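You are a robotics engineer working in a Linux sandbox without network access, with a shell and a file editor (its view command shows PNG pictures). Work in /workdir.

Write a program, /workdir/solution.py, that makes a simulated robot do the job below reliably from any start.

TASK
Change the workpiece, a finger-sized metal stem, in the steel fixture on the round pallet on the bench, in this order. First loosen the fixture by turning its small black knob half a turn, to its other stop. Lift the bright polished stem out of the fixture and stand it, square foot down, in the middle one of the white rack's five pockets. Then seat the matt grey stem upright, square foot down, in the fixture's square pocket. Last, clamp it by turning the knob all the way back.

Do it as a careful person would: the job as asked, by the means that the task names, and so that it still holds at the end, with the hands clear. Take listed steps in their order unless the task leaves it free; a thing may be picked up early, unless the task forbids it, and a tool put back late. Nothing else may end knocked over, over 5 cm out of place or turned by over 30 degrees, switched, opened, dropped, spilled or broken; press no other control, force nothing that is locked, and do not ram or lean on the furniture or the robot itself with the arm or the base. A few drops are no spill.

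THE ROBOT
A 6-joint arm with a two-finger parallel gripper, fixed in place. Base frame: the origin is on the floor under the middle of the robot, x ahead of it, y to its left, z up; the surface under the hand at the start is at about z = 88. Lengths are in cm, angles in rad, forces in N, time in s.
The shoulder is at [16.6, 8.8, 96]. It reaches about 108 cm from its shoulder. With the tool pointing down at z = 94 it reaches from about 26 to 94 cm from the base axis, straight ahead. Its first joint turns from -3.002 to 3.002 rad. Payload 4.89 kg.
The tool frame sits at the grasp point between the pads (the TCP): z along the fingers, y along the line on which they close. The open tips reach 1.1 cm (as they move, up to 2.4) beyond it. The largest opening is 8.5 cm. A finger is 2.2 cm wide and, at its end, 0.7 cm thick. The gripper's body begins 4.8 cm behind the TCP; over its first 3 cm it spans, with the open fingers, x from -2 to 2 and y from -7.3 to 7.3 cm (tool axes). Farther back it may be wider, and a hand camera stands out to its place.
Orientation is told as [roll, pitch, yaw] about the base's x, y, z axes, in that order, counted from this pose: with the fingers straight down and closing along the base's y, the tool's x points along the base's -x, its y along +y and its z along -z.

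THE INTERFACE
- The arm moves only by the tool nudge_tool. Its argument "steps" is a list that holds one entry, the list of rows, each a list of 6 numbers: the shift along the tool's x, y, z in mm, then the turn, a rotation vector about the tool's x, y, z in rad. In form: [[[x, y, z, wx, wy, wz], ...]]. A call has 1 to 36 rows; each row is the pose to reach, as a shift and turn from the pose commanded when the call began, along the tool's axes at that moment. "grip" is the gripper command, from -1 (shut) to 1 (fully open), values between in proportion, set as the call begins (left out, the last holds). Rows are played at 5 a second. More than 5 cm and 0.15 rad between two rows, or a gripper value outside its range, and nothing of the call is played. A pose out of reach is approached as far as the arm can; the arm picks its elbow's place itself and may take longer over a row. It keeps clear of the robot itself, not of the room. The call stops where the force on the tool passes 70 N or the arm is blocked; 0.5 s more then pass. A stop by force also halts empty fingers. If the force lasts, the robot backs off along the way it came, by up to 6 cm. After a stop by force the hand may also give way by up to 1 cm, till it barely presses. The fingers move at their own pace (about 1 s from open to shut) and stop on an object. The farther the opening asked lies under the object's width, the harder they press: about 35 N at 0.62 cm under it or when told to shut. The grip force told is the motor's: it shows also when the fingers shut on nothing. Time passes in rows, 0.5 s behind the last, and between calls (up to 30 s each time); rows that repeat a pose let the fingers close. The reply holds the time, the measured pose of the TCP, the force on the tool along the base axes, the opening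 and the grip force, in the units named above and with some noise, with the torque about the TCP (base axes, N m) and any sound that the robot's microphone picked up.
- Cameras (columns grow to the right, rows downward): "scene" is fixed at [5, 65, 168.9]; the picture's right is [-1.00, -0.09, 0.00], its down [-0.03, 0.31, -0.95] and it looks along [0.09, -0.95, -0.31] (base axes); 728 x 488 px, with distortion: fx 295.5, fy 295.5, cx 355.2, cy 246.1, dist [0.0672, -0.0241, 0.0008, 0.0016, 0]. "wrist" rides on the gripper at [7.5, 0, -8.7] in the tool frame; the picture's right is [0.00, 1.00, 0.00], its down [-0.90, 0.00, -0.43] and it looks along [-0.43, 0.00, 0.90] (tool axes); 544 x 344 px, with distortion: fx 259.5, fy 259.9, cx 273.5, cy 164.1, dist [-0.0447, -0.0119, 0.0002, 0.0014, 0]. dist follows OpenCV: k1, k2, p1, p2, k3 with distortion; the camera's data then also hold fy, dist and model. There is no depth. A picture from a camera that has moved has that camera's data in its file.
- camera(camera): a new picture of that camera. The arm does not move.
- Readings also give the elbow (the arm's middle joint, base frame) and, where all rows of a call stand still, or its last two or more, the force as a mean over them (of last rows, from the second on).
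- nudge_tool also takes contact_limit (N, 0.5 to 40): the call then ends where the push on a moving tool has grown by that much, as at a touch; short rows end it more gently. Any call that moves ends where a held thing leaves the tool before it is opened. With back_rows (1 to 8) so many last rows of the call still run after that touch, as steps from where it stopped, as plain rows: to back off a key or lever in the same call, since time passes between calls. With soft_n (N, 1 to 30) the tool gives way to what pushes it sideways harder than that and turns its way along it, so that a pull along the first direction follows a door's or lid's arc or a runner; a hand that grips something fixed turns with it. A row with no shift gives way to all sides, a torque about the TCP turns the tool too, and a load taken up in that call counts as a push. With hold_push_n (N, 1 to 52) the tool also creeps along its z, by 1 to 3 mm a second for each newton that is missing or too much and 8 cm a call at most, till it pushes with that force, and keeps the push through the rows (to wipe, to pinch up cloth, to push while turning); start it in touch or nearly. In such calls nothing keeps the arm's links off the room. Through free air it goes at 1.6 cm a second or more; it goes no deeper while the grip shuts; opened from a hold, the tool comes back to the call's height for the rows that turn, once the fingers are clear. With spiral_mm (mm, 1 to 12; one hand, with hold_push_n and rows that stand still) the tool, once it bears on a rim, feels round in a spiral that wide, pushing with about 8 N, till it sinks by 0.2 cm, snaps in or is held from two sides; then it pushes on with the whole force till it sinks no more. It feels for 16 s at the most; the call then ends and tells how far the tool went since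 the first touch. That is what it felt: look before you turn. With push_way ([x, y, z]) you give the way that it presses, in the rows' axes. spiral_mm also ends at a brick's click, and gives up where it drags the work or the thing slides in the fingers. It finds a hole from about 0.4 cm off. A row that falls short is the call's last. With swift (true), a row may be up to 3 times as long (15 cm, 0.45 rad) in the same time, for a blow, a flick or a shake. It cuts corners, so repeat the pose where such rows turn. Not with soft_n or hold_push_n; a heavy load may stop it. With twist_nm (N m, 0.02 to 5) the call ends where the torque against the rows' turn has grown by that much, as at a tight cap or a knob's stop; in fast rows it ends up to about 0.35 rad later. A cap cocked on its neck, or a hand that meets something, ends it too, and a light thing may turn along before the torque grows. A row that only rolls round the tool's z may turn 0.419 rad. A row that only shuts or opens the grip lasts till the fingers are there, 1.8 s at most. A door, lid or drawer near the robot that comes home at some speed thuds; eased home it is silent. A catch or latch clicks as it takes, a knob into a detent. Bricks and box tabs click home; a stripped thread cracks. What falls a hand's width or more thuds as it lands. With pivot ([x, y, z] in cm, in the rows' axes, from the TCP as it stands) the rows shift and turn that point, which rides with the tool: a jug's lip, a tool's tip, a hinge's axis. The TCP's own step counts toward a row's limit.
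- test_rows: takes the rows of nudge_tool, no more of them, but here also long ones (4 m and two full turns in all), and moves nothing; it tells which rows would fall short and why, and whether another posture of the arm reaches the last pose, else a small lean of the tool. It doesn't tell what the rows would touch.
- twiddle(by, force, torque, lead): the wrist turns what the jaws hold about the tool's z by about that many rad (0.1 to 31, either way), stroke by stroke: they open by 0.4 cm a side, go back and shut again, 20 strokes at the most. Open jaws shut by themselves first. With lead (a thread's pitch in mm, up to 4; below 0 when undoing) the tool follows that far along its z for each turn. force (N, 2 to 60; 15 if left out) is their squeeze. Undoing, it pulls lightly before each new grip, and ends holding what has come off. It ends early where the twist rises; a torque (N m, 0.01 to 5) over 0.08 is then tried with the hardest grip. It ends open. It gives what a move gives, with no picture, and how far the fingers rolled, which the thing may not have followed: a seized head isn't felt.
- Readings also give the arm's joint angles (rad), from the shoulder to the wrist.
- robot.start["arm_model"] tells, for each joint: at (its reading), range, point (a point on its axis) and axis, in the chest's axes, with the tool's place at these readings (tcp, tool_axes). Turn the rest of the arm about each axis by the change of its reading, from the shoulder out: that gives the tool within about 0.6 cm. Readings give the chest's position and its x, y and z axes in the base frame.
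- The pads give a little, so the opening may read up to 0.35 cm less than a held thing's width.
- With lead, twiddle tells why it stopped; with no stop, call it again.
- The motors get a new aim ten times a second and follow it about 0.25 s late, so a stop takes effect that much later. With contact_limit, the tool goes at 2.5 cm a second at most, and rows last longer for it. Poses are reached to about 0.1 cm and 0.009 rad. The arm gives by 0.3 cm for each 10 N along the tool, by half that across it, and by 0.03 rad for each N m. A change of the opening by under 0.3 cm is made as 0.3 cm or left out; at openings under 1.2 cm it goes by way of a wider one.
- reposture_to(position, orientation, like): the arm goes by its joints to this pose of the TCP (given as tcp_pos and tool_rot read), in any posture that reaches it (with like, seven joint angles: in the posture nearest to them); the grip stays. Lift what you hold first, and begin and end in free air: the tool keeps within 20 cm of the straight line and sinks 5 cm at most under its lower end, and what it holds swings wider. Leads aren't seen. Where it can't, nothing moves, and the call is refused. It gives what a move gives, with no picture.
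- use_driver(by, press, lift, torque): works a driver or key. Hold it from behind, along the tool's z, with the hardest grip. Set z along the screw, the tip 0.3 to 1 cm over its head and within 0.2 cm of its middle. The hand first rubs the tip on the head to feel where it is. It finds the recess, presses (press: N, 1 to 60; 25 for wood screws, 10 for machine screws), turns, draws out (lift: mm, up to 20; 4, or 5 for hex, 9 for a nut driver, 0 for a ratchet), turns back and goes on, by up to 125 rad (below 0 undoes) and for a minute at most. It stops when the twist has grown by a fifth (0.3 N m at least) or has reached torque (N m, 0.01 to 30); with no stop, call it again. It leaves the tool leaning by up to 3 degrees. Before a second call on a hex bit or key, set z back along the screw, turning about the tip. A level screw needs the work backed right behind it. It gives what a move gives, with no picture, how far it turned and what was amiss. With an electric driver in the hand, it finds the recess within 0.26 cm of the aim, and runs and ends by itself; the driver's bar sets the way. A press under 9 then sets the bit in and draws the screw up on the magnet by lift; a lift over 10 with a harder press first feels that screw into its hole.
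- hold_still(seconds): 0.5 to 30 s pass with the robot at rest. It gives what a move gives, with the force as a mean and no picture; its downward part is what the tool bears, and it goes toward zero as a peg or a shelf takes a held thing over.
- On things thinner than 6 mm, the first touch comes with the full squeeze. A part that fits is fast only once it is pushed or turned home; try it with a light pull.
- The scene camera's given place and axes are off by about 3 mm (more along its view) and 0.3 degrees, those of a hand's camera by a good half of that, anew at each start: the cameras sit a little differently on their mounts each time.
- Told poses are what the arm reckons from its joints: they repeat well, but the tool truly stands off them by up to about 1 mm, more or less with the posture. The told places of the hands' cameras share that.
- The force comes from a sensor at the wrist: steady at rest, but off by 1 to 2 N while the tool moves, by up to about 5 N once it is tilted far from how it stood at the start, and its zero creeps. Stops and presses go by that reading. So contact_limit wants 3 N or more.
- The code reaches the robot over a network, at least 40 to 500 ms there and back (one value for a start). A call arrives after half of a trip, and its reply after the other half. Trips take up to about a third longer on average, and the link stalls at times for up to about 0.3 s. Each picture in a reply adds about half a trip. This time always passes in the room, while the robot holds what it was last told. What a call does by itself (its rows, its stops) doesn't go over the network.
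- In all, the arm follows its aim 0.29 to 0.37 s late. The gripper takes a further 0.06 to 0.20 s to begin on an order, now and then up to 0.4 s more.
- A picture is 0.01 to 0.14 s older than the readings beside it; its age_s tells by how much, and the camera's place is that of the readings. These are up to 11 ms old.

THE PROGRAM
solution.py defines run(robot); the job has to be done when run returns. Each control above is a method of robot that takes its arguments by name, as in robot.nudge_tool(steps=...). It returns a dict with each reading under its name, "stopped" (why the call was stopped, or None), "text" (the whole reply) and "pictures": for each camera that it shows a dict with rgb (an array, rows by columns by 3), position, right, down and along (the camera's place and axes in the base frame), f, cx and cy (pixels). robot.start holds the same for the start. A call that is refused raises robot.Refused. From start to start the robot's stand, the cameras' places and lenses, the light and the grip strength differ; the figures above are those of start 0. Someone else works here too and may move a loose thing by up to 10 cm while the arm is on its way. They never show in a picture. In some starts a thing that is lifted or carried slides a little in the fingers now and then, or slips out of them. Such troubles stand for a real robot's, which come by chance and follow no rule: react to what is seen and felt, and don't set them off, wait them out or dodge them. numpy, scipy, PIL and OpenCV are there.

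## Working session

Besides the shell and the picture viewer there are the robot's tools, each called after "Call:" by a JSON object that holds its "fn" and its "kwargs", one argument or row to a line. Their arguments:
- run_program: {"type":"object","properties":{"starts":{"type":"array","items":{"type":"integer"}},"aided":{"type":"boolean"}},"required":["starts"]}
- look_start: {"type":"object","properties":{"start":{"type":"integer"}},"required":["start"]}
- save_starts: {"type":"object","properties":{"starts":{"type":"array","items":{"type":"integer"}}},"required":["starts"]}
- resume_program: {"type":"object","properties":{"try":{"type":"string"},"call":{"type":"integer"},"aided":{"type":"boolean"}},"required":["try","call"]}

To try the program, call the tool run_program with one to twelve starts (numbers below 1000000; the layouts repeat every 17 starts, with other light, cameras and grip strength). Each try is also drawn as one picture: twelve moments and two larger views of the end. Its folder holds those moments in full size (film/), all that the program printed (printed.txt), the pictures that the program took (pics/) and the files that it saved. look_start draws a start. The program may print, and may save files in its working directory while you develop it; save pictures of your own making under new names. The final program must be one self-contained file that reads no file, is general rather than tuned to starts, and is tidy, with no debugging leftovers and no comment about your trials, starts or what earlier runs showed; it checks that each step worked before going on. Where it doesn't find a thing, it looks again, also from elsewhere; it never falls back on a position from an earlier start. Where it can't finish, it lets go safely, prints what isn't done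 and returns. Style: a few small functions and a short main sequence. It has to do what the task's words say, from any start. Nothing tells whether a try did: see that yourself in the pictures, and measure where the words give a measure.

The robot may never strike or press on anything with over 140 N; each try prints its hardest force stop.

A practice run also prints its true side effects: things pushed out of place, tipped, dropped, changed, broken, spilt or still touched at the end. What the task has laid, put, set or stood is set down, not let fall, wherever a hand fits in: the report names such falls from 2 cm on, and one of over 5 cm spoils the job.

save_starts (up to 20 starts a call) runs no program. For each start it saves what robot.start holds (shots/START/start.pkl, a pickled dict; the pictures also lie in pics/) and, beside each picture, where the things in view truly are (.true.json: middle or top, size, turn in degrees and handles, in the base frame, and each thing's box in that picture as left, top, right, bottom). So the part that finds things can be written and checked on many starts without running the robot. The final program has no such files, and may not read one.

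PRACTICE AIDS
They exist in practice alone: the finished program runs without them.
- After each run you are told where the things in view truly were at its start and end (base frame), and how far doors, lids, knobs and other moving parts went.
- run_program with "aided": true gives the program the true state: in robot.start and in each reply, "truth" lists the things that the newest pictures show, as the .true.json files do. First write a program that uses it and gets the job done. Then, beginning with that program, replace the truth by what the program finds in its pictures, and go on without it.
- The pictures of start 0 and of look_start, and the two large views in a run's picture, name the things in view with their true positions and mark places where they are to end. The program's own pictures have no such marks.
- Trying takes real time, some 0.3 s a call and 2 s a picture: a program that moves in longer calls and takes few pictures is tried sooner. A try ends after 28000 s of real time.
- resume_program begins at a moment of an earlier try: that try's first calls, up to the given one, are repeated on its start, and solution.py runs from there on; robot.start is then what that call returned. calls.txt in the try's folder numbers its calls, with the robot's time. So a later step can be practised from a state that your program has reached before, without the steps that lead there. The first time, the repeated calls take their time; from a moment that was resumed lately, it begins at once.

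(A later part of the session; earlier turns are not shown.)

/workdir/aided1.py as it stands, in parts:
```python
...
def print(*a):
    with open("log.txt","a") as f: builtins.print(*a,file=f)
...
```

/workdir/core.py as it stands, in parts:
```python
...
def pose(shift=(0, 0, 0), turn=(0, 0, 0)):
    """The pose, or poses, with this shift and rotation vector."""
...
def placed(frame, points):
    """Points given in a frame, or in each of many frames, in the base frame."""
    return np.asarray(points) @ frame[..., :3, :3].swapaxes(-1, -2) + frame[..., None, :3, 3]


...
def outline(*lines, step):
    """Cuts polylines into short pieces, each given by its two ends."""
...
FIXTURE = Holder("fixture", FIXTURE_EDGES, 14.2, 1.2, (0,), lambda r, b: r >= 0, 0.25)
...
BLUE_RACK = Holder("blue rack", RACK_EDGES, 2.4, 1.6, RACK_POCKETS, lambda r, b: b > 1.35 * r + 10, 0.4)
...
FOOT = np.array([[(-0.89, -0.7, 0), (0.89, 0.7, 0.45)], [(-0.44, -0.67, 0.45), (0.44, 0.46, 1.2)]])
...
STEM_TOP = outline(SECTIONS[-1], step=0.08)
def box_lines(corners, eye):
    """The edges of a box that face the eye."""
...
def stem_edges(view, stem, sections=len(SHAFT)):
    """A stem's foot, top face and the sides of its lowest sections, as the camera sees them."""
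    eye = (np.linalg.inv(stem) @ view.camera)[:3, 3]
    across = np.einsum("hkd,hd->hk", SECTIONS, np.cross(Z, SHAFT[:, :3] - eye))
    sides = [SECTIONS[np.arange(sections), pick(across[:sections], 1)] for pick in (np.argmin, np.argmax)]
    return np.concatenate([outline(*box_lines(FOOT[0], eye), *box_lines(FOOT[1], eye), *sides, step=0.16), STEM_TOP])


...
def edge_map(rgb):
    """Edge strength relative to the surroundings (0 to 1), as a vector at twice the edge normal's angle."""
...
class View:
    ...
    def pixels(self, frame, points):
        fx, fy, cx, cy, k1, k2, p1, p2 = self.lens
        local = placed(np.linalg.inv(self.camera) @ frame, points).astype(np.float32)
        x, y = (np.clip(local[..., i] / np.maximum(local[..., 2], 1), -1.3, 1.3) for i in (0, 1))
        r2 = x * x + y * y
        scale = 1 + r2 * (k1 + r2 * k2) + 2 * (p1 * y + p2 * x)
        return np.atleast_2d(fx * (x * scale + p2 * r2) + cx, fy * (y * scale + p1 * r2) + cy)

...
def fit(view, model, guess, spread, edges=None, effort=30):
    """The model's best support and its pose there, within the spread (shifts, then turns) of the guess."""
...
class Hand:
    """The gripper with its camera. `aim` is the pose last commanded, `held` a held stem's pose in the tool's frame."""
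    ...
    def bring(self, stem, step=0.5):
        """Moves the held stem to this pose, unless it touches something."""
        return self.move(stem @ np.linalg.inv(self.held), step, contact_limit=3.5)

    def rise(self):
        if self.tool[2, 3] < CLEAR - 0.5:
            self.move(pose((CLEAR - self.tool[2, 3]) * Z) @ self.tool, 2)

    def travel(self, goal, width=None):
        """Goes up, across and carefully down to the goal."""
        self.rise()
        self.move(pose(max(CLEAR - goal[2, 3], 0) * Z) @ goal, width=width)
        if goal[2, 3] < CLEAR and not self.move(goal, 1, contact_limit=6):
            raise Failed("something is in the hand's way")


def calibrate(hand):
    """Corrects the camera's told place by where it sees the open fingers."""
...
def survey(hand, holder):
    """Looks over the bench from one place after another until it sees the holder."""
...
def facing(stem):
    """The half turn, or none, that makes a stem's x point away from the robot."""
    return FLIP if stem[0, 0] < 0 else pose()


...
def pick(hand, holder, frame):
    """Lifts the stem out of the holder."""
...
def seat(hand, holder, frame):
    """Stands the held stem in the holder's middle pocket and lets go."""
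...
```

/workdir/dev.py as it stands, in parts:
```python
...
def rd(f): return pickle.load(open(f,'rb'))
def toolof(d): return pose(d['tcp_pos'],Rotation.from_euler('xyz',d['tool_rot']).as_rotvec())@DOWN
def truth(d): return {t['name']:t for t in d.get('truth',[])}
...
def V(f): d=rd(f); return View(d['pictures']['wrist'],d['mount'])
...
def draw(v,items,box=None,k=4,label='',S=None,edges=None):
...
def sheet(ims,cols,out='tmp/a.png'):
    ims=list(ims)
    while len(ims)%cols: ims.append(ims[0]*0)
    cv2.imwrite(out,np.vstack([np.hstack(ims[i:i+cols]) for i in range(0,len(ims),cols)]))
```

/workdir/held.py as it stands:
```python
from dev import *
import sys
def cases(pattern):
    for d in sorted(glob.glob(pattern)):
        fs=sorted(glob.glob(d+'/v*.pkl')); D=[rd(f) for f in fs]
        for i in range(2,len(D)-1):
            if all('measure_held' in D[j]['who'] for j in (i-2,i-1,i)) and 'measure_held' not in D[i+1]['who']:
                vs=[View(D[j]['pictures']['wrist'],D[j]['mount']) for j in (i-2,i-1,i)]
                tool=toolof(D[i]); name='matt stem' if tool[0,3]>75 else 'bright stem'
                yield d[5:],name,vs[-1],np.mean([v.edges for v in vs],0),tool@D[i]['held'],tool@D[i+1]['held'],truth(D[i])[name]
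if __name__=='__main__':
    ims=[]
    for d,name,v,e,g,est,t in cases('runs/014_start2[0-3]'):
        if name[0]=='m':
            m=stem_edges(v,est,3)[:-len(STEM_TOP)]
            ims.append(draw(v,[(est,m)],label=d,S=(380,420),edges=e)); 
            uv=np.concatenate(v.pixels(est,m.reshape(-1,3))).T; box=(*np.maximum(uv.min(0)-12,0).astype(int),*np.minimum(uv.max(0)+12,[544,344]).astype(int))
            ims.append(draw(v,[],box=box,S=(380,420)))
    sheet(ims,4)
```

View /workdir/tmp/a.png

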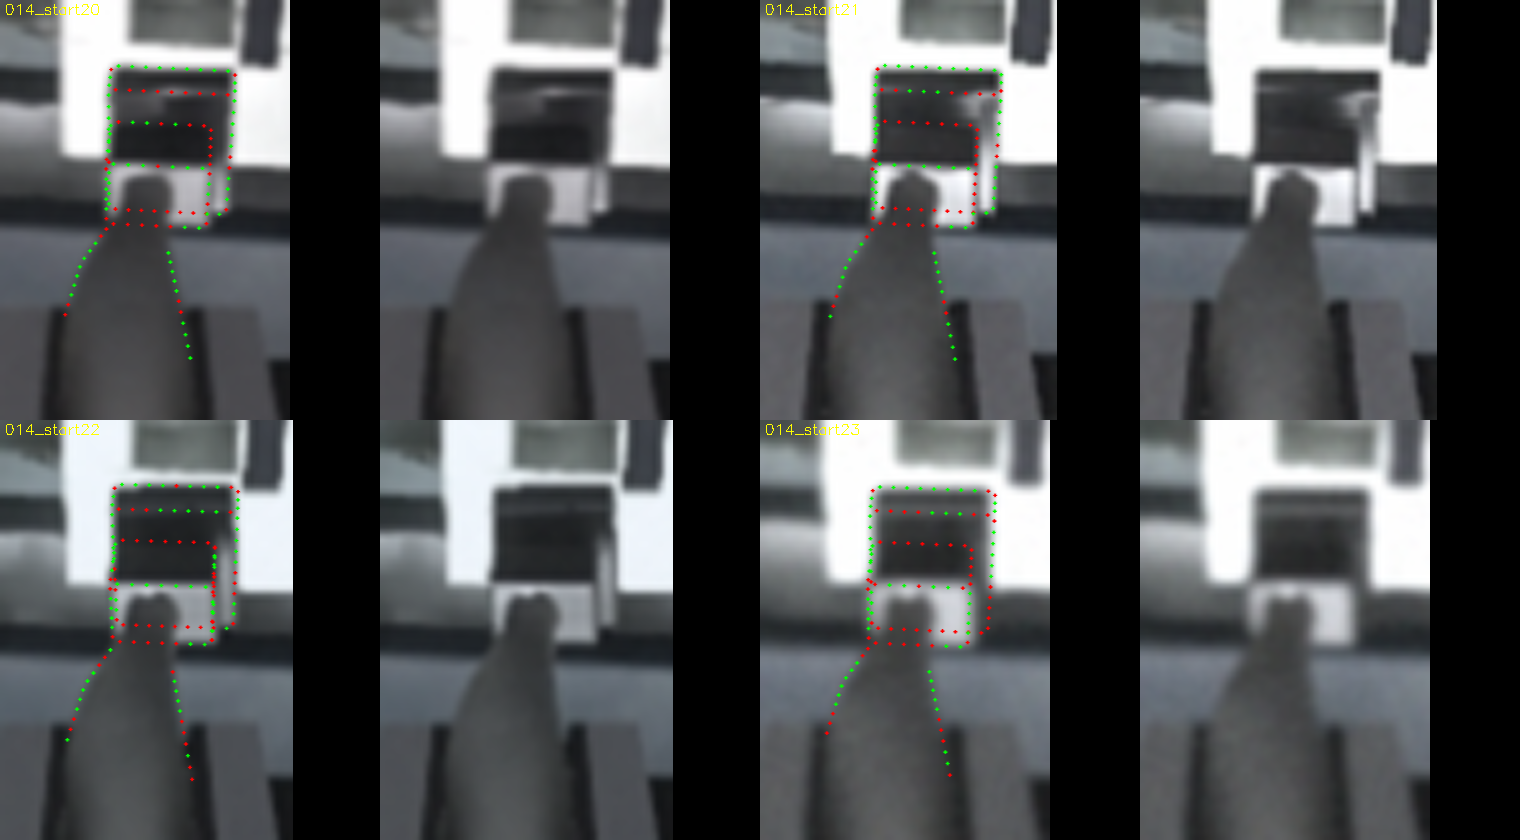

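```bash
cd /workdir; cat > held2.py <<'E'
from held import *
import core
C=list(cases('runs/01[34]_*'))
def yaw(T): T=T@facing(T); return np.degrees(np.arctan2(T[1,0]-T[0,1],T[0,0]+T[1,1]))
def eye(v,T): return (np.linalg.inv(T)@v.camera)[:3,3]
def foot(v,T,boxes=(0,1)): return outline(*[l for b in boxes for l in box_lines(FOOT[b],eye(v,T))],step=0.16)
def report(label,f):
    out={'m':[],'b':[]}
    for d,name,v,e,g,est,t in C:
        T=f(v,e,est); ty=(t['yaw']+180)%180-90
        c=placed(T,[(-0.12,-0.1,3.86)])[0]
        out[name[0]].append([yaw(T)-ty,*(c-t['centre']),np.degrees(np.arccos(T[2,2]))-t['tilt']])
    for k in out: print(label,k,len(out[k]),'mean',np.mean(out[k],0),'sd',np.std(out[k],0),'max',np.abs(out[k]).max(0))
if __name__=='__main__':
    report('now',lambda v,e,T:T)
    sp=(0.3,0.15,0.4,0.03,0.06,0.08)
    report('foot+top',lambda v,e,T:fit(v,np.concatenate([foot(v,T),STEM_TOP]),T,sp,e)[1])
    report('foot yaw',lambda v,e,T:fit(v,foot(v,T),T,(0.05,0.05,0,0,0,0.08),e)[1])
    report('low yaw',lambda v,e,T:fit(v,foot(v,T,(0,)),T,(0.05,0.05,0,0,0,0.08),e)[1])
    report('up yaw',lambda v,e,T:fit(v,foot(v,T,(1,)),T,(0.05,0.05,0,0,0,0.08),e)[1])
E
time python held2.py
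```

```text
now m 23 mean [-2.1   0.07 -0.06 -0.02 -0.02] sd [0.81 0.05 0.04 0.07 0.38] max [3.79 0.18 0.14 0.16 0.59]
now b 26 mean [-0.05  0.12  0.02 -0.04  0.03] sd [0.62 0.1  0.05 0.08 0.86] max [1.58 0.5  0.09 0.38 2.8 ]
foot+top m 23 mean [-1.74  0.06 -0.06 -0.02 -0.01] sd [0.95 0.05 0.04 0.06 0.38] max [2.96 0.18 0.15 0.15 0.55]
foot+top b 26 mean [ 0.33  0.12  0.03 -0.04  0.04] sd [0.63 0.1  0.05 0.09 0.85] max [1.51 0.52 0.11 0.4  2.73]
foot yaw m 23 mean [-1.82  0.06 -0.06 -0.02 -0.02] sd [0.95 0.05 0.04 0.07 0.38] max [3.21 0.17 0.14 0.16 0.59]
foot yaw b 26 mean [ 0.3   0.12  0.03 -0.04  0.03] sd [0.63 0.1  0.05 0.08 0.86] max [1.89 0.5  0.11 0.38 2.8 ]
low yaw m 23 mean [-1.54  0.08 -0.06 -0.02 -0.02] sd [0.8  0.05 0.05 0.07 0.38] max [3.22 0.19 0.14 0.16 0.59]
low yaw b 26 mean [ 0.22  0.13  0.03 -0.04  0.03] sd [0.6  0.1  0.05 0.08 0.86] max [1.65 0.53 0.12 0.38 2.8 ]
up yaw m 23 mean [-2.29  0.04 -0.04 -0.02 -0.02] sd [1.68 0.05 0.04 0.07 0.38] max [5.9  0.15 0.14 0.16 0.59]
up yaw b 26 mean [ 0.93  0.1   0.03 -0.04  0.03] sd [1.53 0.1  0.06 0.08 0.86] max [4.84 0.47 0.14 0.38 2.8 ]
real	0m21.400s
user	0m20.258s
sys	0m1.102s
```

```bash
cd /workdir; cat > held3.py <<'E'
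from held2 import *
# mean rectified edge picture around the foot, with the pose's yaw forced to the true one
ims=[]
for key in 'mb':
    acc=[];rgb=[]
    for d,name,v,e,g,est,t in C:
        if name[0]!=key: continue
        ty=(t['yaw']+180)%180-90
        T=est@pose(turn=np.radians(ty-yaw(est))*Z)
        T=fit(v,stem_edges(v,T,3),T,(0.2,0.1,0.3,0.02,0.04,0),e)[1]
        F=T@facing(T)
        gx,gy=np.mgrid[-1.8:2.4:0.008,1.3:-1.3:-0.008]
        P=np.stack([gx,gy,gx*0+0.45],-1).reshape(-1,3)
        u,w=v.pixels(F,P); u=u.reshape(gx.shape); w=w.reshape(gx.shape)
        acc.append(cv2.remap(np.linalg.norm(e,axis=2),2*u+.5,2*w+.5,cv2.INTER_CUBIC)); rgb.append(cv2.remap(v.rgb,u,w,cv2.INTER_CUBIC))
        last=(v,T,F)
    v,T,F=last; ey=eye(v,F); m=placed(facing(T),foot(v,T).mean(1)); q=ey+(m-ey)*((0.45-ey[2])/(m[:,2:]-ey[2]))
    for im in (cv2.cvtColor((np.mean(acc,0)*300).clip(0,255).astype('uint8'),cv2.COLOR_GRAY2BGR),np.mean(rgb,0)[...,::-1].clip(0,255).astype('uint8').copy()):
        for x,y,_ in q: cv2.circle(im,(int((1.3-y)/0.008),int((x+1.8)/0.008)),1,(0,0,255),-1)
        ims.append(im)
sheet(ims,4)
E
python held3.py
```

```text
(no output)
```

View /workdir/tmp/a.png

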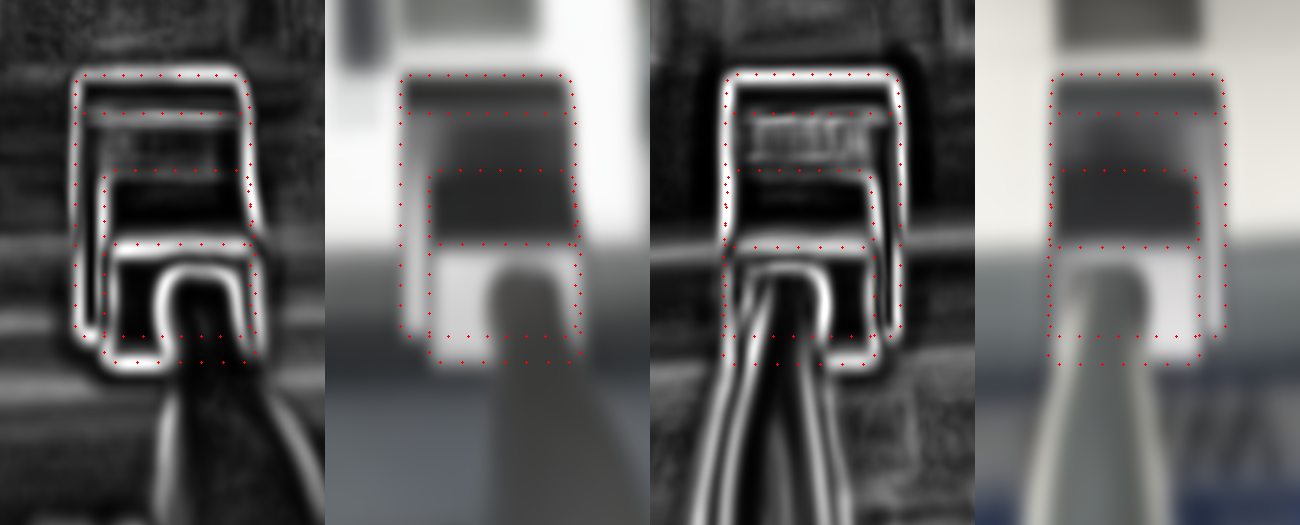

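```bash
cd /workdir; cat core.py debug.py > solution.py; cat >> solution.py <<'E'

def run(robot):
    hand=Hand(robot)
    calibrate(hand)
    fixture=survey(hand,FIXTURE)
    blue=pick(hand, BLUE_RACK, survey(hand, BLUE_RACK))
    def shot(tag,T):
        hand.bring(T@facing(hand.stem),2)
        r=robot.camera(camera="wrist")
        _pk.dump({**hand.reply, **r, "mount": hand.mount, "held": hand.held}, open(f"{tag}.pkl","wb"))
    hand.travel(blue@pose(6*Z)@facing(hand.stem)@np.linalg.inv(hand.held))
    for i,p in enumerate([(-1,2.5,4.5),(-1,-2.5,4.5),(-1,0,4.5),(-1,3,9),(-1,-3,9),(3,0,9)]): shot(f"D{i}",blue@pose(p))
    hand.travel(fixture@pose((-6,0,6))@facing(hand.stem)@np.linalg.inv(hand.held))
    for i,p in enumerate([(-1,11,4.5),(-1,8,4.5),(-1,5,4.5),(-1,2.5,4.5),(-1,0,4.5),(-1,-2.5,4.5),(-1,-5,4.5),(-1,-8,4.5),(-1,-11,4.5),(-1,-3,9),(-1,0,9),(-1,3,9),(-1,0,13),(-1,3,13)]): shot(f"F{i}",fixture@pose(p))
    hand.travel(blue@pose(6*Z)@facing(hand.stem)@np.linalg.inv(hand.held))
    seat(hand,BLUE_RACK,blue); hand.rise()
E
```

```text
(no output)
```

Call:
{"fn": "run_program", "kwargs": {
  "starts": [20,21,22,25,26,28],
  "aided": true
}}

```text
start 20: the program ran to its end; ended at 176 s after 83 calls; force stops 0; side effects: none; picture: runs/015_start20/film.png
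truly, at the start (base frame, cm): fixture knob middle [80.7, 11.6, 102.6], turned to -0.0 degrees (shut 0.0, open 180.0); bright stem middle [89.2, 11.7, 104.9], turned 90.0 degrees; finished rack third pocket top [58.5, 10.0, 88.8], turned -90.0 degrees; matt stem middle [68.4, 9.9, 92.6], turned -90.0 degrees; fixture pocket top [89.0, 11.6, 101.0], turned 90.0 degrees
truly, at the end (base frame, cm): fixture knob middle [80.7, 11.6, 102.6], turned to 0.0 degrees (shut 0.0, open 180.0); bright stem middle [89.2, 11.6, 104.9], turned 90.0 degrees; finished rack third pocket top [58.5, 10.0, 88.8], turned -90.0 degrees; matt stem middle [68.3, 9.9, 92.6], turned -87.0 degrees; fixture pocket top [89.0, 11.6, 101.0], turned 90.0 degrees; raw rack middle [68.5, 10.0, 89.2], turned -90.0 degrees; fixture pallet middle [85.0, 12.0, 96.6], turned 90.0 degrees; finished rack middle [58.5, 10.0, 89.2], turned -90.0 degrees; gauge pin middle [62.0, 28.0, 91.8], turned -90.0 degrees; gauge pin middle [62.0, 32.0, 91.8], turned -90.0 degrees; digital scale middle [65.3, -13.0, 88.9], turned -90.0 degrees; gauge pin middle [62.0, 36.0, 91.8], turned -90.0 degrees; pin holder middle [62.0, 34.0, 89.4], turned -90.0 degrees; gauge pin middle [62.0, 40.0, 91.8], turned -90.0 degrees; steel parts dish middle [93.0, -7.5, 90.1], turned -90.0 degrees; oil pad tin middle [83.0, -16.5, 89.1], turned -90.0 degrees
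truly, parts that move: fixture knob turns from 0 (shut) to 180 (open) degrees: -0 at the start, -0 to -0 on the way, 0 at the end; digital scale tare button slides from 0 (shut) to 2 (open) mm: -0 at the start, -0 to -0 on the way, -0 at the end; start button slides from 0 (shut) to 4 (open) mm: -0 at the start, -0 to -0 on the way, -0 at the end; fixture jaw slides from 0 (shut) to 5 (open) mm: 0.1 at the start, 0.1 to 0.1 on the way, 0.1 at the end; chuck switch turns from 0 (shut) to 90 (open) degrees: 0 at the start, 0 to 0 on the way, 0 at the end

start 21: the program ran to its end; ended at 144 s after 83 calls; force stops 0; side effects: none; picture: runs/015_start21/film.png
truly, at the start (base frame, cm): fixture knob middle [80.7, 1.6, 102.6], turned to -0.0 degrees (shut 0.0, open 180.0); bright stem middle [89.2, 1.7, 104.9], turned 90.0 degrees; finished rack third pocket top [58.5, 0.0, 88.8], turned -90.0 degrees; matt stem middle [68.4, -0.1, 92.6], turned -90.0 degrees; fixture pocket top [89.0, 1.6, 101.0], turned 90.0 degrees
truly, at the end (base frame, cm): fixture knob middle [80.7, 1.6, 102.6], turned to 0.0 degrees (shut 0.0, open 180.0); bright stem middle [89.2, 1.6, 104.9], turned 90.0 degrees; finished rack third pocket top [58.5, 0.0, 88.8], turned -90.0 degrees; matt stem middle [68.3, -0.1, 92.6], turned -89.0 degrees; fixture pocket top [89.0, 1.6, 101.0], turned 90.0 degrees; fixture jaw middle [87.2, 1.6, 101.7], slid to 0.01 (shut 0.0, open 0.5); raw rack middle [68.5, 0.0, 89.2], turned -90.0 degrees; fixture pallet middle [85.0, 2.0, 96.6], turned 90.0 degrees; finished rack middle [58.5, 0.0, 89.2], turned -90.0 degrees; gauge pin middle [62.0, 18.0, 91.8], turned -90.0 degrees; gauge pin middle [62.0, 22.0, 91.8], turned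 -90.0 degrees; digital scale middle [65.3, -23.0, 88.9], turned -90.0 degrees; gauge pin middle [62.0, 26.0, 91.8], turned -90.0 degrees; pin holder middle [62.0, 24.0, 89.4], turned -90.0 degrees; gauge pin middle [62.0, 30.0, 91.8], turned -90.0 degrees; steel parts dish middle [93.0, -17.5, 90.1], turned -90.0 degrees
truly, parts that move: fixture knob turns from 0 (shut) to 180 (open) degrees: -0 at the start, -0 to -0 on the way, 0 at the end; fixture jaw slides from 0 (shut) to 5 (open) mm: 0.1 at the start, 0.1 to 0.1 on the way, 0.1 at the end; digital scale tare button slides from 0 (shut) to 2 (open) mm: -0 at the start, -0 to -0 on the way, -0 at the end

start 22: the program ran to its end; ended at 151 s after 83 calls; force stops 0; side effects: none; picture: runs/015_start22/film.png
truly, at the start (base frame, cm): fixture knob middle [80.7, 6.6, 102.6], turned to -0.0 degrees (shut 0.0, open 180.0); bright stem middle [89.2, 6.7, 104.9], turned 90.0 degrees; finished rack third pocket top [58.5, 5.0, 88.8], turned -90.0 degrees; matt stem middle [68.4, 4.9, 92.6], turned -90.0 degrees; fixture pocket top [89.0, 6.6, 101.0], turned 90.0 degrees
truly, at the end (base frame, cm): fixture knob middle [80.7, 6.6, 102.6], turned to 0.0 degrees (shut 0.0, open 180.0); bright stem middle [89.2, 6.6, 104.9], turned 90.0 degrees; finished rack third pocket top [58.5, 5.0, 88.8], turned -90.0 degrees; matt stem middle [68.3, 4.9, 92.6], turned -90.0 degrees; fixture pocket top [89.0, 6.6, 101.0], turned 90.0 degrees; fixture jaw middle [87.2, 6.6, 101.7], slid to 0.01 (shut 0.0, open 0.5); raw rack middle [68.5, 5.0, 89.2], turned -90.0 degrees; fixture pallet middle [85.0, 7.0, 96.6], turned 90.0 degrees; finished rack middle [58.5, 5.0, 89.2], turned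 -90.0 degrees; gauge pin middle [62.0, 23.0, 91.8], turned -90.0 degrees; gauge pin middle [62.0, 27.0, 91.8], turned -90.0 degrees; digital scale middle [65.3, -18.0, 88.9], turned -90.0 degrees; gauge pin middle [62.0, 31.0, 91.8], turned -90.0 degrees; pin holder middle [62.0, 29.0, 89.4], turned -90.0 degrees; gauge pin middle [62.0, 35.0, 91.8], turned -90.0 degrees; steel parts dish middle [93.0, -12.5, 90.1], turned -90.0 degrees
truly, parts that move: fixture knob turns from 0 (shut) to 180 (open) degrees: -0 at the start, -0 to -0 on the way, 0 at the end; fixture jaw slides from 0 (shut) to 5 (open) mm: 0.1 at the start, 0.1 to 0.1 on the way, 0.1 at the end; digital scale tare button slides from 0 (shut) to 2 (open) mm: -0 at the start, -0 to -0 on the way, -0 at the end; start button slides from 0 (shut) to 4 (open) mm: -0 at the start, -0 to -0 on the way, -0 at the end

start 25: the program ran to its end; ended at 141 s after 83 calls; force stops 0; side effects: none; picture: runs/015_start25/film.png
truly, at the start (base frame, cm): fixture knob middle [80.7, 6.6, 102.6], turned to -0.0 degrees (shut 0.0, open 180.0); bright stem middle [89.2, 6.7, 104.9], turned 90.0 degrees; finished rack third pocket top [58.5, 5.0, 88.8], turned -90.0 degrees; matt stem middle [68.4, 4.9, 92.6], turned -90.0 degrees; fixture pocket top [89.0, 6.6, 101.0], turned 90.0 degrees
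truly, at the end (base frame, cm): fixture knob middle [80.7, 6.6, 102.6], turned to 0.0 degrees (shut 0.0, open 180.0); bright stem middle [89.2, 6.6, 104.9], turned 90.0 degrees; finished rack third pocket top [58.5, 5.0, 88.8], turned -90.0 degrees; matt stem middle [68.3, 4.9, 92.6], turned -88.0 degrees; fixture pocket top [89.0, 6.6, 101.0], turned 90.0 degrees; raw rack middle [68.5, 5.0, 89.2], turned -90.0 degrees; fixture pallet middle [85.0, 7.0, 96.6], turned 90.0 degrees; finished rack middle [58.5, 5.0, 89.2], turned -90.0 degrees; gauge pin middle [62.0, 23.0, 91.8], turned -90.0 degrees; gauge pin middle [62.0, 27.0, 91.8], turned -90.0 degrees; digital scale middle [65.3, -18.0, 88.9], turned -90.0 degrees; gauge pin middle [62.0, 31.0, 91.8], turned -90.0 degrees; pin holder middle [62.0, 29.0, 89.4], turned -90.0 degrees; gauge pin middle [62.0, 35.0, 91.8], turned -90.0 degrees; steel parts dish middle [93.0, -12.5, 90.1], turned -90.0 degrees; digital scale tare button middle [56.7, -23.5, 89.9], slid to -0.0 (shut 0.0, open 0.2)
truly, parts that move: fixture knob turns from 0 (shut) to 180 (open) degrees: -0 at the start, -0 to -0 on the way, 0 at the end; digital scale tare button slides from 0 (shut) to 2 (open) mm: -0 at the start, -0 to -0 on the way, -0 at the end; fixture jaw slides from 0 (shut) to 5 (open) mm: 0.1 at the start, 0.1 to 0.1 on the way, 0.1 at the end; start button slides from 0 (shut) to 4 (open) mm: -0 at the start, -0 to -0 on the way, -0 at the end

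start 26: the program ran to its end; ended at 141 s after 83 calls; force stops 0; side effects: none; picture: runs/015_start26/film.png
truly, at the start (base frame, cm): fixture knob middle [80.7, 11.6, 102.6], turned to -0.0 degrees (shut 0.0, open 180.0); bright stem middle [89.2, 11.7, 104.9], turned 90.0 degrees; finished rack third pocket top [58.5, 10.0, 88.8], turned -90.0 degrees; matt stem middle [68.4, 9.9, 92.6], turned -90.0 degrees; fixture pocket top [89.0, 11.6, 101.0], turned 90.0 degrees
truly, at the end (base frame, cm): fixture knob middle [80.7, 11.6, 102.6], turned to 0.0 degrees (shut 0.0, open 180.0); bright stem middle [89.2, 11.6, 104.9], turned 90.0 degrees; finished rack third pocket top [58.5, 10.0, 88.8], turned -90.0 degrees; matt stem middle [68.3, 9.9, 92.6], turned -88.0 degrees; fixture pocket top [89.0, 11.6, 101.0], turned 90.0 degrees; raw rack middle [68.5, 10.0, 89.2], turned -90.0 degrees; fixture pallet middle [85.0, 12.0, 96.6], turned 90.0 degrees; finished rack middle [58.5, 10.0, 89.2], turned -90.0 degrees; gauge pin middle [62.0, 28.0, 91.8], turned -90.0 degrees; gauge pin middle [62.0, 32.0, 91.8], turned -90.0 degrees; digital scale middle [65.3, -13.0, 88.9], turned -90.0 degrees; gauge pin middle [62.0, 36.0, 91.8], turned -90.0 degrees; pin holder middle [62.0, 34.0, 89.4], turned -90.0 degrees; gauge pin middle [62.0, 40.0, 91.8], turned -90.0 degrees; steel parts dish middle [93.0, -7.5, 90.1], turned -90.0 degrees; digital scale tare button middle [56.7, -18.5, 89.9], slid to -0.0 (shut 0.0, open 0.2)
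truly, parts that move: fixture knob turns from 0 (shut) to 180 (open) degrees: -0 at the start, -0 to -0 on the way, 0 at the end; digital scale tare button slides from 0 (shut) to 2 (open) mm: -0 at the start, -0 to -0 on the way, -0 at the end; start button slides from 0 (shut) to 4 (open) mm: -0 at the start, -0 to -0 on the way, -0 at the end; fixture jaw slides from 0 (shut) to 5 (open) mm: 0.1 at the start, 0.1 to 0.1 on the way, 0.1 at the end; chuck switch turns from 0 (shut) to 90 (open) degrees: 0 at the start, 0 to 0 on the way, 0 at the end

start 28: the program ran to its end; ended at 145 s after 83 calls; force stops 0; side effects: none; picture: runs/015_start28/film.png
truly, at the start (base frame, cm): fixture knob middle [80.7, 6.6, 102.6], turned to -0.0 degrees (shut 0.0, open 180.0); bright stem middle [89.2, 6.7, 104.9], turned 90.0 degrees; finished rack third pocket top [58.5, 5.0, 88.8], turned -90.0 degrees; matt stem middle [68.4, 4.9, 92.6], turned -90.0 degrees; fixture pocket top [89.0, 6.6, 101.0], turned 90.0 degrees
truly, at the end (base frame, cm): fixture knob middle [80.7, 6.6, 102.6], turned to 0.0 degrees (shut 0.0, open 180.0); bright stem middle [89.2, 6.6, 104.9], turned 90.0 degrees; finished rack third pocket top [58.5, 5.0, 88.8], turned -90.0 degrees; matt stem middle [68.3, 4.9, 92.6], turned -91.0 degrees; fixture pocket top [89.0, 6.6, 101.0], turned 90.0 degrees; raw rack middle [68.5, 5.0, 89.2], turned -90.0 degrees; fixture pallet middle [85.0, 7.0, 96.6], turned 90.0 degrees; finished rack middle [58.5, 5.0, 89.2], turned -90.0 degrees; gauge pin middle [62.0, 23.0, 91.8], turned -90.0 degrees; gauge pin middle [62.0, 27.0, 91.8], turned -90.0 degrees; digital scale middle [65.3, -18.0, 88.9], turned -90.0 degrees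; gauge pin middle [62.0, 31.0, 91.8], turned -90.0 degrees; pin holder middle [62.0, 29.0, 89.4], turned -90.0 degrees; gauge pin middle [62.0, 35.0, 91.8], turned -90.0 degrees; steel parts dish middle [93.0, -12.5, 90.1], turned -90.0 degrees; oil pad tin middle [83.0, -21.5, 89.1], turned -90.0 degrees
truly, parts that move: fixture knob turns from 0 (shut) to 180 (open) degrees: -0 at the start, -0 to -0 on the way, 0 at the end; digital scale tare button slides from 0 (shut) to 2 (open) mm: -0 at the start, -0 to -0 on the way, -0 at the end; fixture jaw slides from 0 (shut) to 5 (open) mm: 0.1 at the start, 0.1 to 0.1 on the way, 0.1 at the end; start button slides from 0 (shut) to 4 (open) mm: -0 at the start, -0 to -0 on the way, -0 at the end; right bench drawer slides from 0 (shut) to 360 (open) mm: 0 at the start, 0 to 0 on the way, 0 at the end
```

```bash
cd /workdir; cat > bg.py <<'E'
from dev import *
def yaw(T): T=T@facing(T); return np.degrees(np.arctan2(T[1,0]-T[0,1],T[0,0]+T[1,1]))
S=[20,21,22,25,26,28]
ims=[]
for n in [f'D{i}' for i in range(6)]+[f'F{i}' for i in range(14)]:
    v=V(f'runs/015_start21/{n}.pkl'); ims.append(draw(v,[],box=(225,130,325,290),S=(150,240),label=n))
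sheet(ims,10)
for s in S: print(s,[(t['yaw'],t['tilt']) for n in ('D0','D5','F0','F4','F8','F13') for t in [truth(rd(f'runs/015_start{s}/{n}.pkl'))['matt stem']]])
for names in ['D0 D1 D2','D3 D4 D5','F3 F5 F4','F2 F6 F1','F0 F1 F2','F6 F7 F8','F1 F2 F6 F7','F9 F10 F11','F12 F13 F11','F2 F4 F6']:
    out=[]
    for s in S:
        fs=[f'runs/015_start{s}/{n}.pkl' for n in names.split()]; vs=[V(f) for f in fs]; d=rd(fs[-1]); t=truth(d)['matt stem']
        v,e=vs[-1],np.mean([v.edges for v in vs],0); g=toolof(d)@d['held']@pose(-0.7*Z)
        sc,T=fit(v,stem_edges(v,g,3),g,(1.3,0.35,1.8,0.08,0.25,0.25),e,80)
        out.append([sc,yaw(T)-(t['yaw']+90),*(placed(T,[(-0.12,-0.1,3.86)])[0]-t['centre'])])
    print(names,'mean',np.mean(out,0),'sd',np.std(out,0))
E
python bg.py
```

```text
20 [(-87.0, 1), (-87.0, 1), (-87.0, 1), (-86.0, 1), (-86.0, 2), (-86.0, 1)]
21 [(-88.0, 0), (-88.0, 0), (-87.0, 0), (-86.0, 1), (-84.0, 1), (-84.0, 1)]
22 [(-88.0, 2), (-86.0, 4), (-87.0, 4), (-85.0, 6), (-84.0, 6), (-84.0, 6)]
25 [(-88.0, 0), (-88.0, 0), (-86.0, 4), (-84.0, 3), (-82.0, 3), (-84.0, 2)]
26 [(-88.0, 1), (-88.0, 1), (-88.0, 1), (-88.0, 1), (-86.0, 1), (-86.0, 1)]
28 [(-86.0, 5), (-86.0, 5), (-86.0, 7), (-85.0, 7), (-85.0, 7), (-85.0, 7)]
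D0 D1 D2 mean [ 0.47 -0.99  0.04 -0.07 -0.02] sd [0.02 0.79 0.05 0.05 0.05]
D3 D4 D5 mean [ 0.48 -1.4   0.07 -0.05 -0.03] sd [0.02 0.91 0.05 0.07 0.05]
F3 F5 F4 mean [ 0.34 -2.68  0.07 -0.06 -0.03] sd [0.04 1.15 0.09 0.06 0.08]
F2 F6 F1 mean [ 0.33 -0.82  0.14 -0.05 -0.08] sd [0.04 0.63 0.11 0.04 0.1 ]
F0 F1 F2 mean [ 0.36 -0.98  0.13 -0.04 -0.08] sd [0.03 0.74 0.15 0.05 0.12]
F6 F7 F8 mean [ 0.34 -3.66 -0.29 -0.02 -0.32] sd [0.04 2.29 0.49 0.12 0.79]
F1 F2 F6 F7 mean [ 0.32 -2.91  0.07 -0.05 -0.03] sd [0.04 0.45 0.07 0.07 0.06]
F9 F10 F11 mean [ 0.33 -2.51 -0.03 -0.06  0.01] sd [0.04 1.17 0.21 0.06 0.12]
F12 F13 F11 mean [ 0.33 -2.79  0.06 -0.05 -0.02] sd [0.02 2.65 0.07 0.07 0.08]
F2 F4 F6 mean [ 0.32 -3.16  0.09 -0.07 -0.01] sd [0.04 0.78 0.08 0.07 0.08]
```

View /workdir/tmp/a.png

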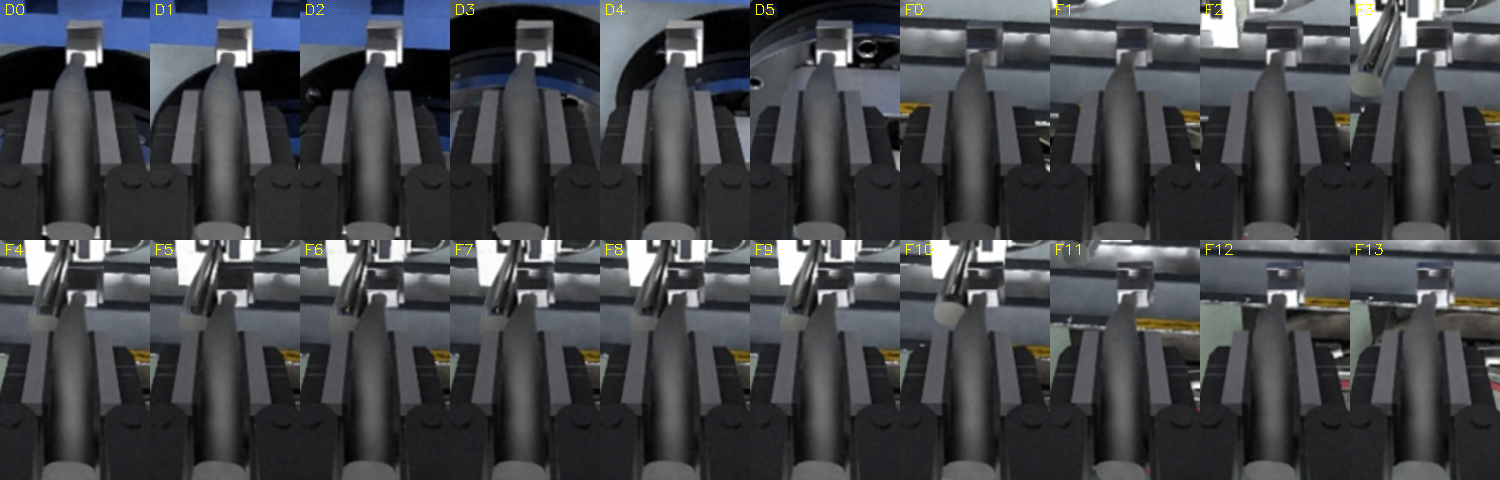

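```bash
cd /workdir; cat > held4.py <<'E'
from held2 import *
import held2,held
raw=[]
for d in sorted(glob.glob('runs/01[34]_*')):
    fs=sorted(glob.glob(d+'/v*.pkl')); D=[rd(f) for f in fs]
    for i in range(2,len(D)-1):
        if all('measure_held' in D[j]['who'] for j in (i-2,i-1,i)) and 'measure_held' not in D[i+1]['who']:
            raw.append([D[j]['pictures']['wrist']['rgb'] for j in (i-2,i-1,i)])
C0=list(C)
def em(rgb,g):
    x=cv2.GaussianBlur((255*(rgb/255.)**g).astype('f4'),(0,0),0.6)
    return edge_map(cv2.resize(x,None,fx=2,fy=2,interpolation=cv2.INTER_CUBIC))
sp=(0.3,0.15,0.5,0.03,0.08,0.1)
for g,idx in ((1,(0,1,2)),(1.5,(0,1,2)),(2.2,(0,1,2)),(1,(0,)),(1,(1,)),(1,(2,))):
    C[:]=[(c[0],c[1],c[2],np.mean([em(r[i],g) for i in idx],0),*c[4:]) for c,r in zip(C0,raw)]
    report(f'g{g} {idx}',lambda v,e,T:fit(v,stem_edges(v,T,3),T,sp,e)[1])
E
time python held4.py
```

```text
g1 (0, 1, 2) m 23 mean [-1.98  0.07 -0.06 -0.03  0.  ] sd [0.72 0.05 0.04 0.07 0.38] max [3.37 0.18 0.14 0.16 0.57]
g1 (0, 1, 2) b 26 mean [ 0.45  0.11  0.03 -0.04  0.06] sd [0.47 0.1  0.05 0.09 0.86] max [1.47 0.51 0.11 0.38 2.79]
g1.5 (0, 1, 2) m 23 mean [-1.85  0.08 -0.06 -0.03  0.06] sd [0.76 0.05 0.04 0.07 0.41] max [2.87 0.2  0.15 0.18 0.66]
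g1.5 (0, 1, 2) b 26 mean [ 0.37  0.12  0.03 -0.05  0.16] sd [0.45 0.06 0.05 0.05 0.68] max [1.31 0.26 0.11 0.15 2.52]
g2.2 (0, 1, 2) m 23 mean [-1.84  0.1  -0.06 -0.05  0.19] sd [0.63 0.05 0.04 0.07 0.47] max [3.06 0.22 0.15 0.18 0.87]
g2.2 (0, 1, 2) b 26 mean [ 0.4   0.12  0.04 -0.05  0.22] sd [0.52 0.06 0.05 0.06 0.77] max [1.6  0.27 0.12 0.18 2.91]
g1 (0,) m 23 mean [-2.13  0.08 -0.06 -0.03  0.02] sd [0.69 0.06 0.05 0.06 0.42] max [3.23 0.19 0.14 0.16 0.68]
g1 (0,) b 26 mean [ 0.48  0.12  0.03 -0.05  0.03] sd [0.51 0.1  0.05 0.08 0.84] max [1.7  0.49 0.11 0.36 2.6 ]
g1 (1,) m 23 mean [-1.67  0.06 -0.05 -0.02  0.07] sd [1.23 0.06 0.04 0.07 0.4 ] max [4.57 0.2  0.15 0.17 0.69]
g1 (1,) b 26 mean [ 0.5   0.1   0.03 -0.03  0.08] sd [0.59 0.11 0.05 0.1  0.94] max [2.   0.51 0.11 0.38 2.83]
g1 (2,) m 23 mean [-1.51  0.07 -0.06 -0.02  0.04] sd [1.03 0.05 0.04 0.07 0.39] max [3.25 0.18 0.14 0.17 0.67]
g1 (2,) b 26 mean [ 0.38  0.14  0.03 -0.06  0.05] sd [0.56 0.1  0.05 0.09 0.79] max [1.55 0.52 0.1  0.4  2.69]
real	1m23.913s
user	1m22.062s
sys	0m2.609s
```

```bash
cd /workdir; sed -i 's/placed(T,\[(-0.12,-0.1,3.86)\])/placed(T,[(-0.10,-0.055,3.86)])/' held2.py; cat > held5.py <<'E'
from held2 import *
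import sys
sp=(0.3,0.15,0.5,0.03,0.08,0.1)
F0=FOOT.copy()
for hx,hy,y0,y1,ux,z2 in eval(sys.argv[1]):
    FOOT[:]=[[(-hx,-hy,0),(hx,hy,0.45)],[(-ux,y0,0.45),(ux,y1,z2)]]
    sc=[]
    def f(v,e,T):
        s,T=fit(v,stem_edges(v,T,3),T,sp,e); sc.append(s); return T
    report(f'{hx,hy,y0,y1,ux,z2}',f); print('   score',np.mean(sc).round(3))
E
(python held5.py "[(.89,.7,-.67,.46,.44,1.2),(.89,.7,-.70,.44,.44,1.2),(.89,.7,-.73,.42,.44,1.2),(.89,.68,-.70,.44,.44,1.2)]" > tmp/o1 &  python held5.py "[(.87,.68,-.68,.44,.44,1.2),(.89,.7,-.70,.46,.44,1.2),(.89,.7,-.67,.42,.44,1.2),(.86,.7,-.70,.44,.44,1.2)]" > tmp/o2; wait); cat tmp/o1 tmp/o2 | cut -c1-150
```

```text
(0.89, 0.7, -0.67, 0.46, 0.44, 1.2) m 23 mean [-1.98  0.09 -0.01 -0.02  0.  ] sd [0.72 0.05 0.04 0.07 0.38] max [3.37 0.2  0.1  0.16 0.57]
(0.89, 0.7, -0.67, 0.46, 0.44, 1.2) b 26 mean [ 0.45  0.1  -0.02 -0.04  0.06] sd [0.47 0.1  0.05 0.09 0.86] max [1.47 0.49 0.11 0.38 2.79]
   score 0.43
(0.89, 0.7, -0.7, 0.44, 0.44, 1.2) m 23 mean [-1.7   0.09 -0.01 -0.03  0.05] sd [1.08 0.05 0.04 0.07 0.38] max [3.32 0.21 0.09 0.18 0.64]
(0.89, 0.7, -0.7, 0.44, 0.44, 1.2) b 26 mean [ 0.54  0.1  -0.02 -0.05  0.06] sd [0.58 0.1  0.05 0.08 0.87] max [1.84 0.49 0.11 0.39 2.89]
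   score 0.423
(0.89, 0.7, -0.73, 0.42, 0.44, 1.2) m 23 mean [-1.52  0.1  -0.   -0.03  0.09] sd [1.36 0.05 0.04 0.07 0.39] max [3.42 0.21 0.09 0.18 0.8 ]
(0.89, 0.7, -0.73, 0.42, 0.44, 1.2) b 26 mean [ 0.5   0.1  -0.02 -0.05  0.08] sd [0.55 0.1  0.05 0.09 0.85] max [1.66 0.52 0.11 0.41 2.77]
   score 0.407
(0.89, 0.68, -0.7, 0.44, 0.44, 1.2) m 23 mean [-0.88  0.08 -0.01 -0.02  0.13] sd [0.85 0.05 0.04 0.07 0.36] max [2.05 0.22 0.09 0.17 0.69]
(0.89, 0.68, -0.7, 0.44, 0.44, 1.2) b 26 mean [ 0.5   0.09 -0.02 -0.03  0.08] sd [0.5  0.1  0.05 0.09 0.86] max [2.04 0.49 0.11 0.38 2.91]
   score 0.422
(0.87, 0.68, -0.68, 0.44, 0.44, 1.2) m 23 mean [-1.25  0.07 -0.01 -0.01  0.07] sd [0.74 0.05 0.04 0.07 0.37] max [2.6  0.19 0.09 0.15 0.65]
(0.87, 0.68, -0.68, 0.44, 0.44, 1.2) b 26 mean [ 0.39  0.07 -0.02 -0.03  0.06] sd [0.44 0.1  0.05 0.08 0.86] max [1.42 0.45 0.11 0.35 2.8 ]
   score 0.43
(0.89, 0.7, -0.7, 0.46, 0.44, 1.2) m 23 mean [-1.87  0.09 -0.01 -0.03  0.04] sd [1.04 0.05 0.04 0.07 0.38] max [4.13 0.2  0.1  0.18 0.59]
(0.89, 0.7, -0.7, 0.46, 0.44, 1.2) b 26 mean [ 0.63  0.12 -0.02 -0.06 -0.06] sd [0.62 0.12 0.05 0.1  0.97] max [2.39 0.5  0.11 0.39 2.87]
   score 0.423
(0.89, 0.7, -0.67, 0.42, 0.44, 1.2) m 23 mean [-1.73  0.09 -0.01 -0.02  0.01] sd [0.82 0.05 0.04 0.07 0.38] max [3.22 0.2  0.1  0.16 0.55]
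(0.89, 0.7, -0.67, 0.42, 0.44, 1.2) b 26 mean [ 0.18  0.1  -0.02 -0.04  0.07] sd [0.56 0.1  0.05 0.08 0.86] max [1.4  0.48 0.11 0.37 2.85]
   score 0.425
(0.86, 0.7, -0.7, 0.44, 0.44, 1.2) m 23 mean [-2.01  0.08 -0.01 -0.02  0.06] sd [0.72 0.05 0.04 0.06 0.39] max [3.21 0.18 0.09 0.16 0.6 ]
(0.86, 0.7, -0.7, 0.44, 0.44, 1.2) b 26 mean [ 0.63  0.09 -0.02 -0.04  0.07] sd [0.56 0.1  0.05 0.09 0.88] max [1.67 0.49 0.11 0.39 2.77]
   score 0.426
```

```bash
cd /workdir; (python held5.py "[(.87,.66,-.68,.43,.44,1.2),(.85,.67,-.68,.43,.44,1.2),(.85,.67,-.68,.43,.42,1.2),(.85,.67,-.68,.43,.44,1.25),(.83,.66,-.67,.42,.42,1.2)]" > tmp/o1 &  python held5.py "[(.87,.67,-.69,.42,.44,1.2),(.85,.67,-.68,.43,.44,1.15),(.85,.65,-.67,.42,.44,1.2),(.85,.67,-.68,.43,.46,1.2),(.85,.66,-.66,.42,.44,1.2)]" > tmp/o2; wait); cat tmp/o1 tmp/o2 | cut -c1-150
```

```text
(0.87, 0.66, -0.68, 0.43, 0.44, 1.2) m 23 mean [-0.44  0.06 -0.01 -0.01  0.18] sd [0.77 0.06 0.04 0.07 0.37] max [1.68 0.2  0.09 0.15 0.81]
(0.87, 0.66, -0.68, 0.43, 0.44, 1.2) b 26 mean [-0.04  0.05 -0.02 -0.01  0.2 ] sd [0.74 0.07 0.05 0.06 0.63] max [2.51 0.19 0.11 0.12 2.34]
   score 0.416
(0.85, 0.67, -0.68, 0.43, 0.44, 1.2) m 23 mean [-0.83  0.06 -0.01 -0.01  0.13] sd [0.77 0.05 0.04 0.07 0.38] max [1.77 0.18 0.09 0.15 0.73]
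(0.85, 0.67, -0.68, 0.43, 0.44, 1.2) b 26 mean [ 0.29  0.05 -0.02 -0.02  0.09] sd [0.46 0.1  0.05 0.09 0.88] max [1.14 0.45 0.11 0.35 2.91]
   score 0.423
(0.85, 0.67, -0.68, 0.43, 0.42, 1.2) m 23 mean [-0.91  0.05 -0.01 -0.    0.1 ] sd [0.68 0.05 0.04 0.07 0.35] max [1.93 0.17 0.09 0.14 0.69]
(0.85, 0.67, -0.68, 0.43, 0.42, 1.2) b 26 mean [ 0.37  0.04 -0.02 -0.    0.19] sd [0.41 0.06 0.05 0.06 0.64] max [1.28 0.18 0.11 0.11 2.39]
   score 0.424
(0.85, 0.67, -0.68, 0.43, 0.44, 1.25) m 23 mean [-1.02  0.04 -0.   -0.    0.11] sd [0.84 0.05 0.04 0.07 0.36] max [2.43 0.15 0.09 0.13 0.67]
(0.85, 0.67, -0.68, 0.43, 0.44, 1.25) b 26 mean [ 0.37  0.04 -0.02 -0.02  0.08] sd [0.63 0.09 0.05 0.08 0.9 ] max [2.48 0.41 0.11 0.34 2.94]
   score 0.416
(0.83, 0.66, -0.67, 0.42, 0.42, 1.2) m 23 mean [-0.78  0.03 -0.    0.    0.11] sd [0.79 0.05 0.04 0.07 0.36] max [1.85 0.14 0.09 0.13 0.67]
(0.83, 0.66, -0.67, 0.42, 0.42, 1.2) b 26 mean [ 0.12  0.02 -0.02  0.    0.19] sd [0.73 0.07 0.05 0.06 0.65] max [2.14 0.16 0.11 0.12 2.4 ]
   score 0.414
(0.87, 0.67, -0.69, 0.42, 0.44, 1.2) m 23 mean [-0.78  0.07 -0.   -0.01  0.15] sd [0.71 0.05 0.04 0.07 0.36] max [1.92 0.19 0.09 0.15 0.7 ]
(0.87, 0.67, -0.69, 0.42, 0.44, 1.2) b 26 mean [ 0.29  0.07 -0.02 -0.02  0.11] sd [0.43 0.1  0.05 0.08 0.84] max [1.23 0.44 0.11 0.34 2.68]
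   score 0.419
(0.85, 0.67, -0.68, 0.43, 0.44, 1.15) m 23 mean [-0.66  0.07 -0.01 -0.01  0.13] sd [0.67 0.05 0.04 0.07 0.37] max [1.83 0.18 0.09 0.15 0.68]
(0.85, 0.67, -0.68, 0.43, 0.44, 1.15) b 26 mean [ 0.32  0.07 -0.02 -0.02  0.1 ] sd [0.6  0.1  0.05 0.08 0.82] max [2.41 0.45 0.11 0.35 2.64]
   score 0.419
(0.85, 0.65, -0.67, 0.42, 0.44, 1.2) m 23 mean [-0.28  0.05 -0.   -0.01  0.19] sd [0.83 0.05 0.04 0.06 0.36] max [1.61 0.18 0.09 0.14 0.8 ]
(0.85, 0.65, -0.67, 0.42, 0.44, 1.2) b 26 mean [-0.41  0.04 -0.02 -0.    0.19] sd [0.89 0.07 0.05 0.06 0.63] max [2.4  0.16 0.11 0.13 2.37]
   score 0.407
(0.85, 0.67, -0.68, 0.43, 0.46, 1.2) m 23 mean [-0.81  0.07 -0.01 -0.01  0.13] sd [0.75 0.05 0.04 0.07 0.36] max [1.79 0.18 0.09 0.15 0.66]
(0.85, 0.67, -0.68, 0.43, 0.46, 1.2) b 26 mean [ 0.24  0.06 -0.02 -0.02  0.09] sd [0.6  0.1  0.05 0.09 0.88] max [2.07 0.46 0.11 0.36 2.94]
   score 0.419
(0.85, 0.66, -0.66, 0.42, 0.44, 1.2) m 23 mean [-0.43  0.06 -0.01 -0.01  0.15] sd [0.81 0.06 0.04 0.07 0.38] max [1.84 0.19 0.09 0.15 0.82]
(0.85, 0.66, -0.66, 0.42, 0.44, 1.2) b 26 mean [-0.26  0.05 -0.02 -0.01  0.09] sd [0.78 0.1  0.05 0.09 0.83] max [2.41 0.42 0.11 0.33 2.65]
   score 0.414
```

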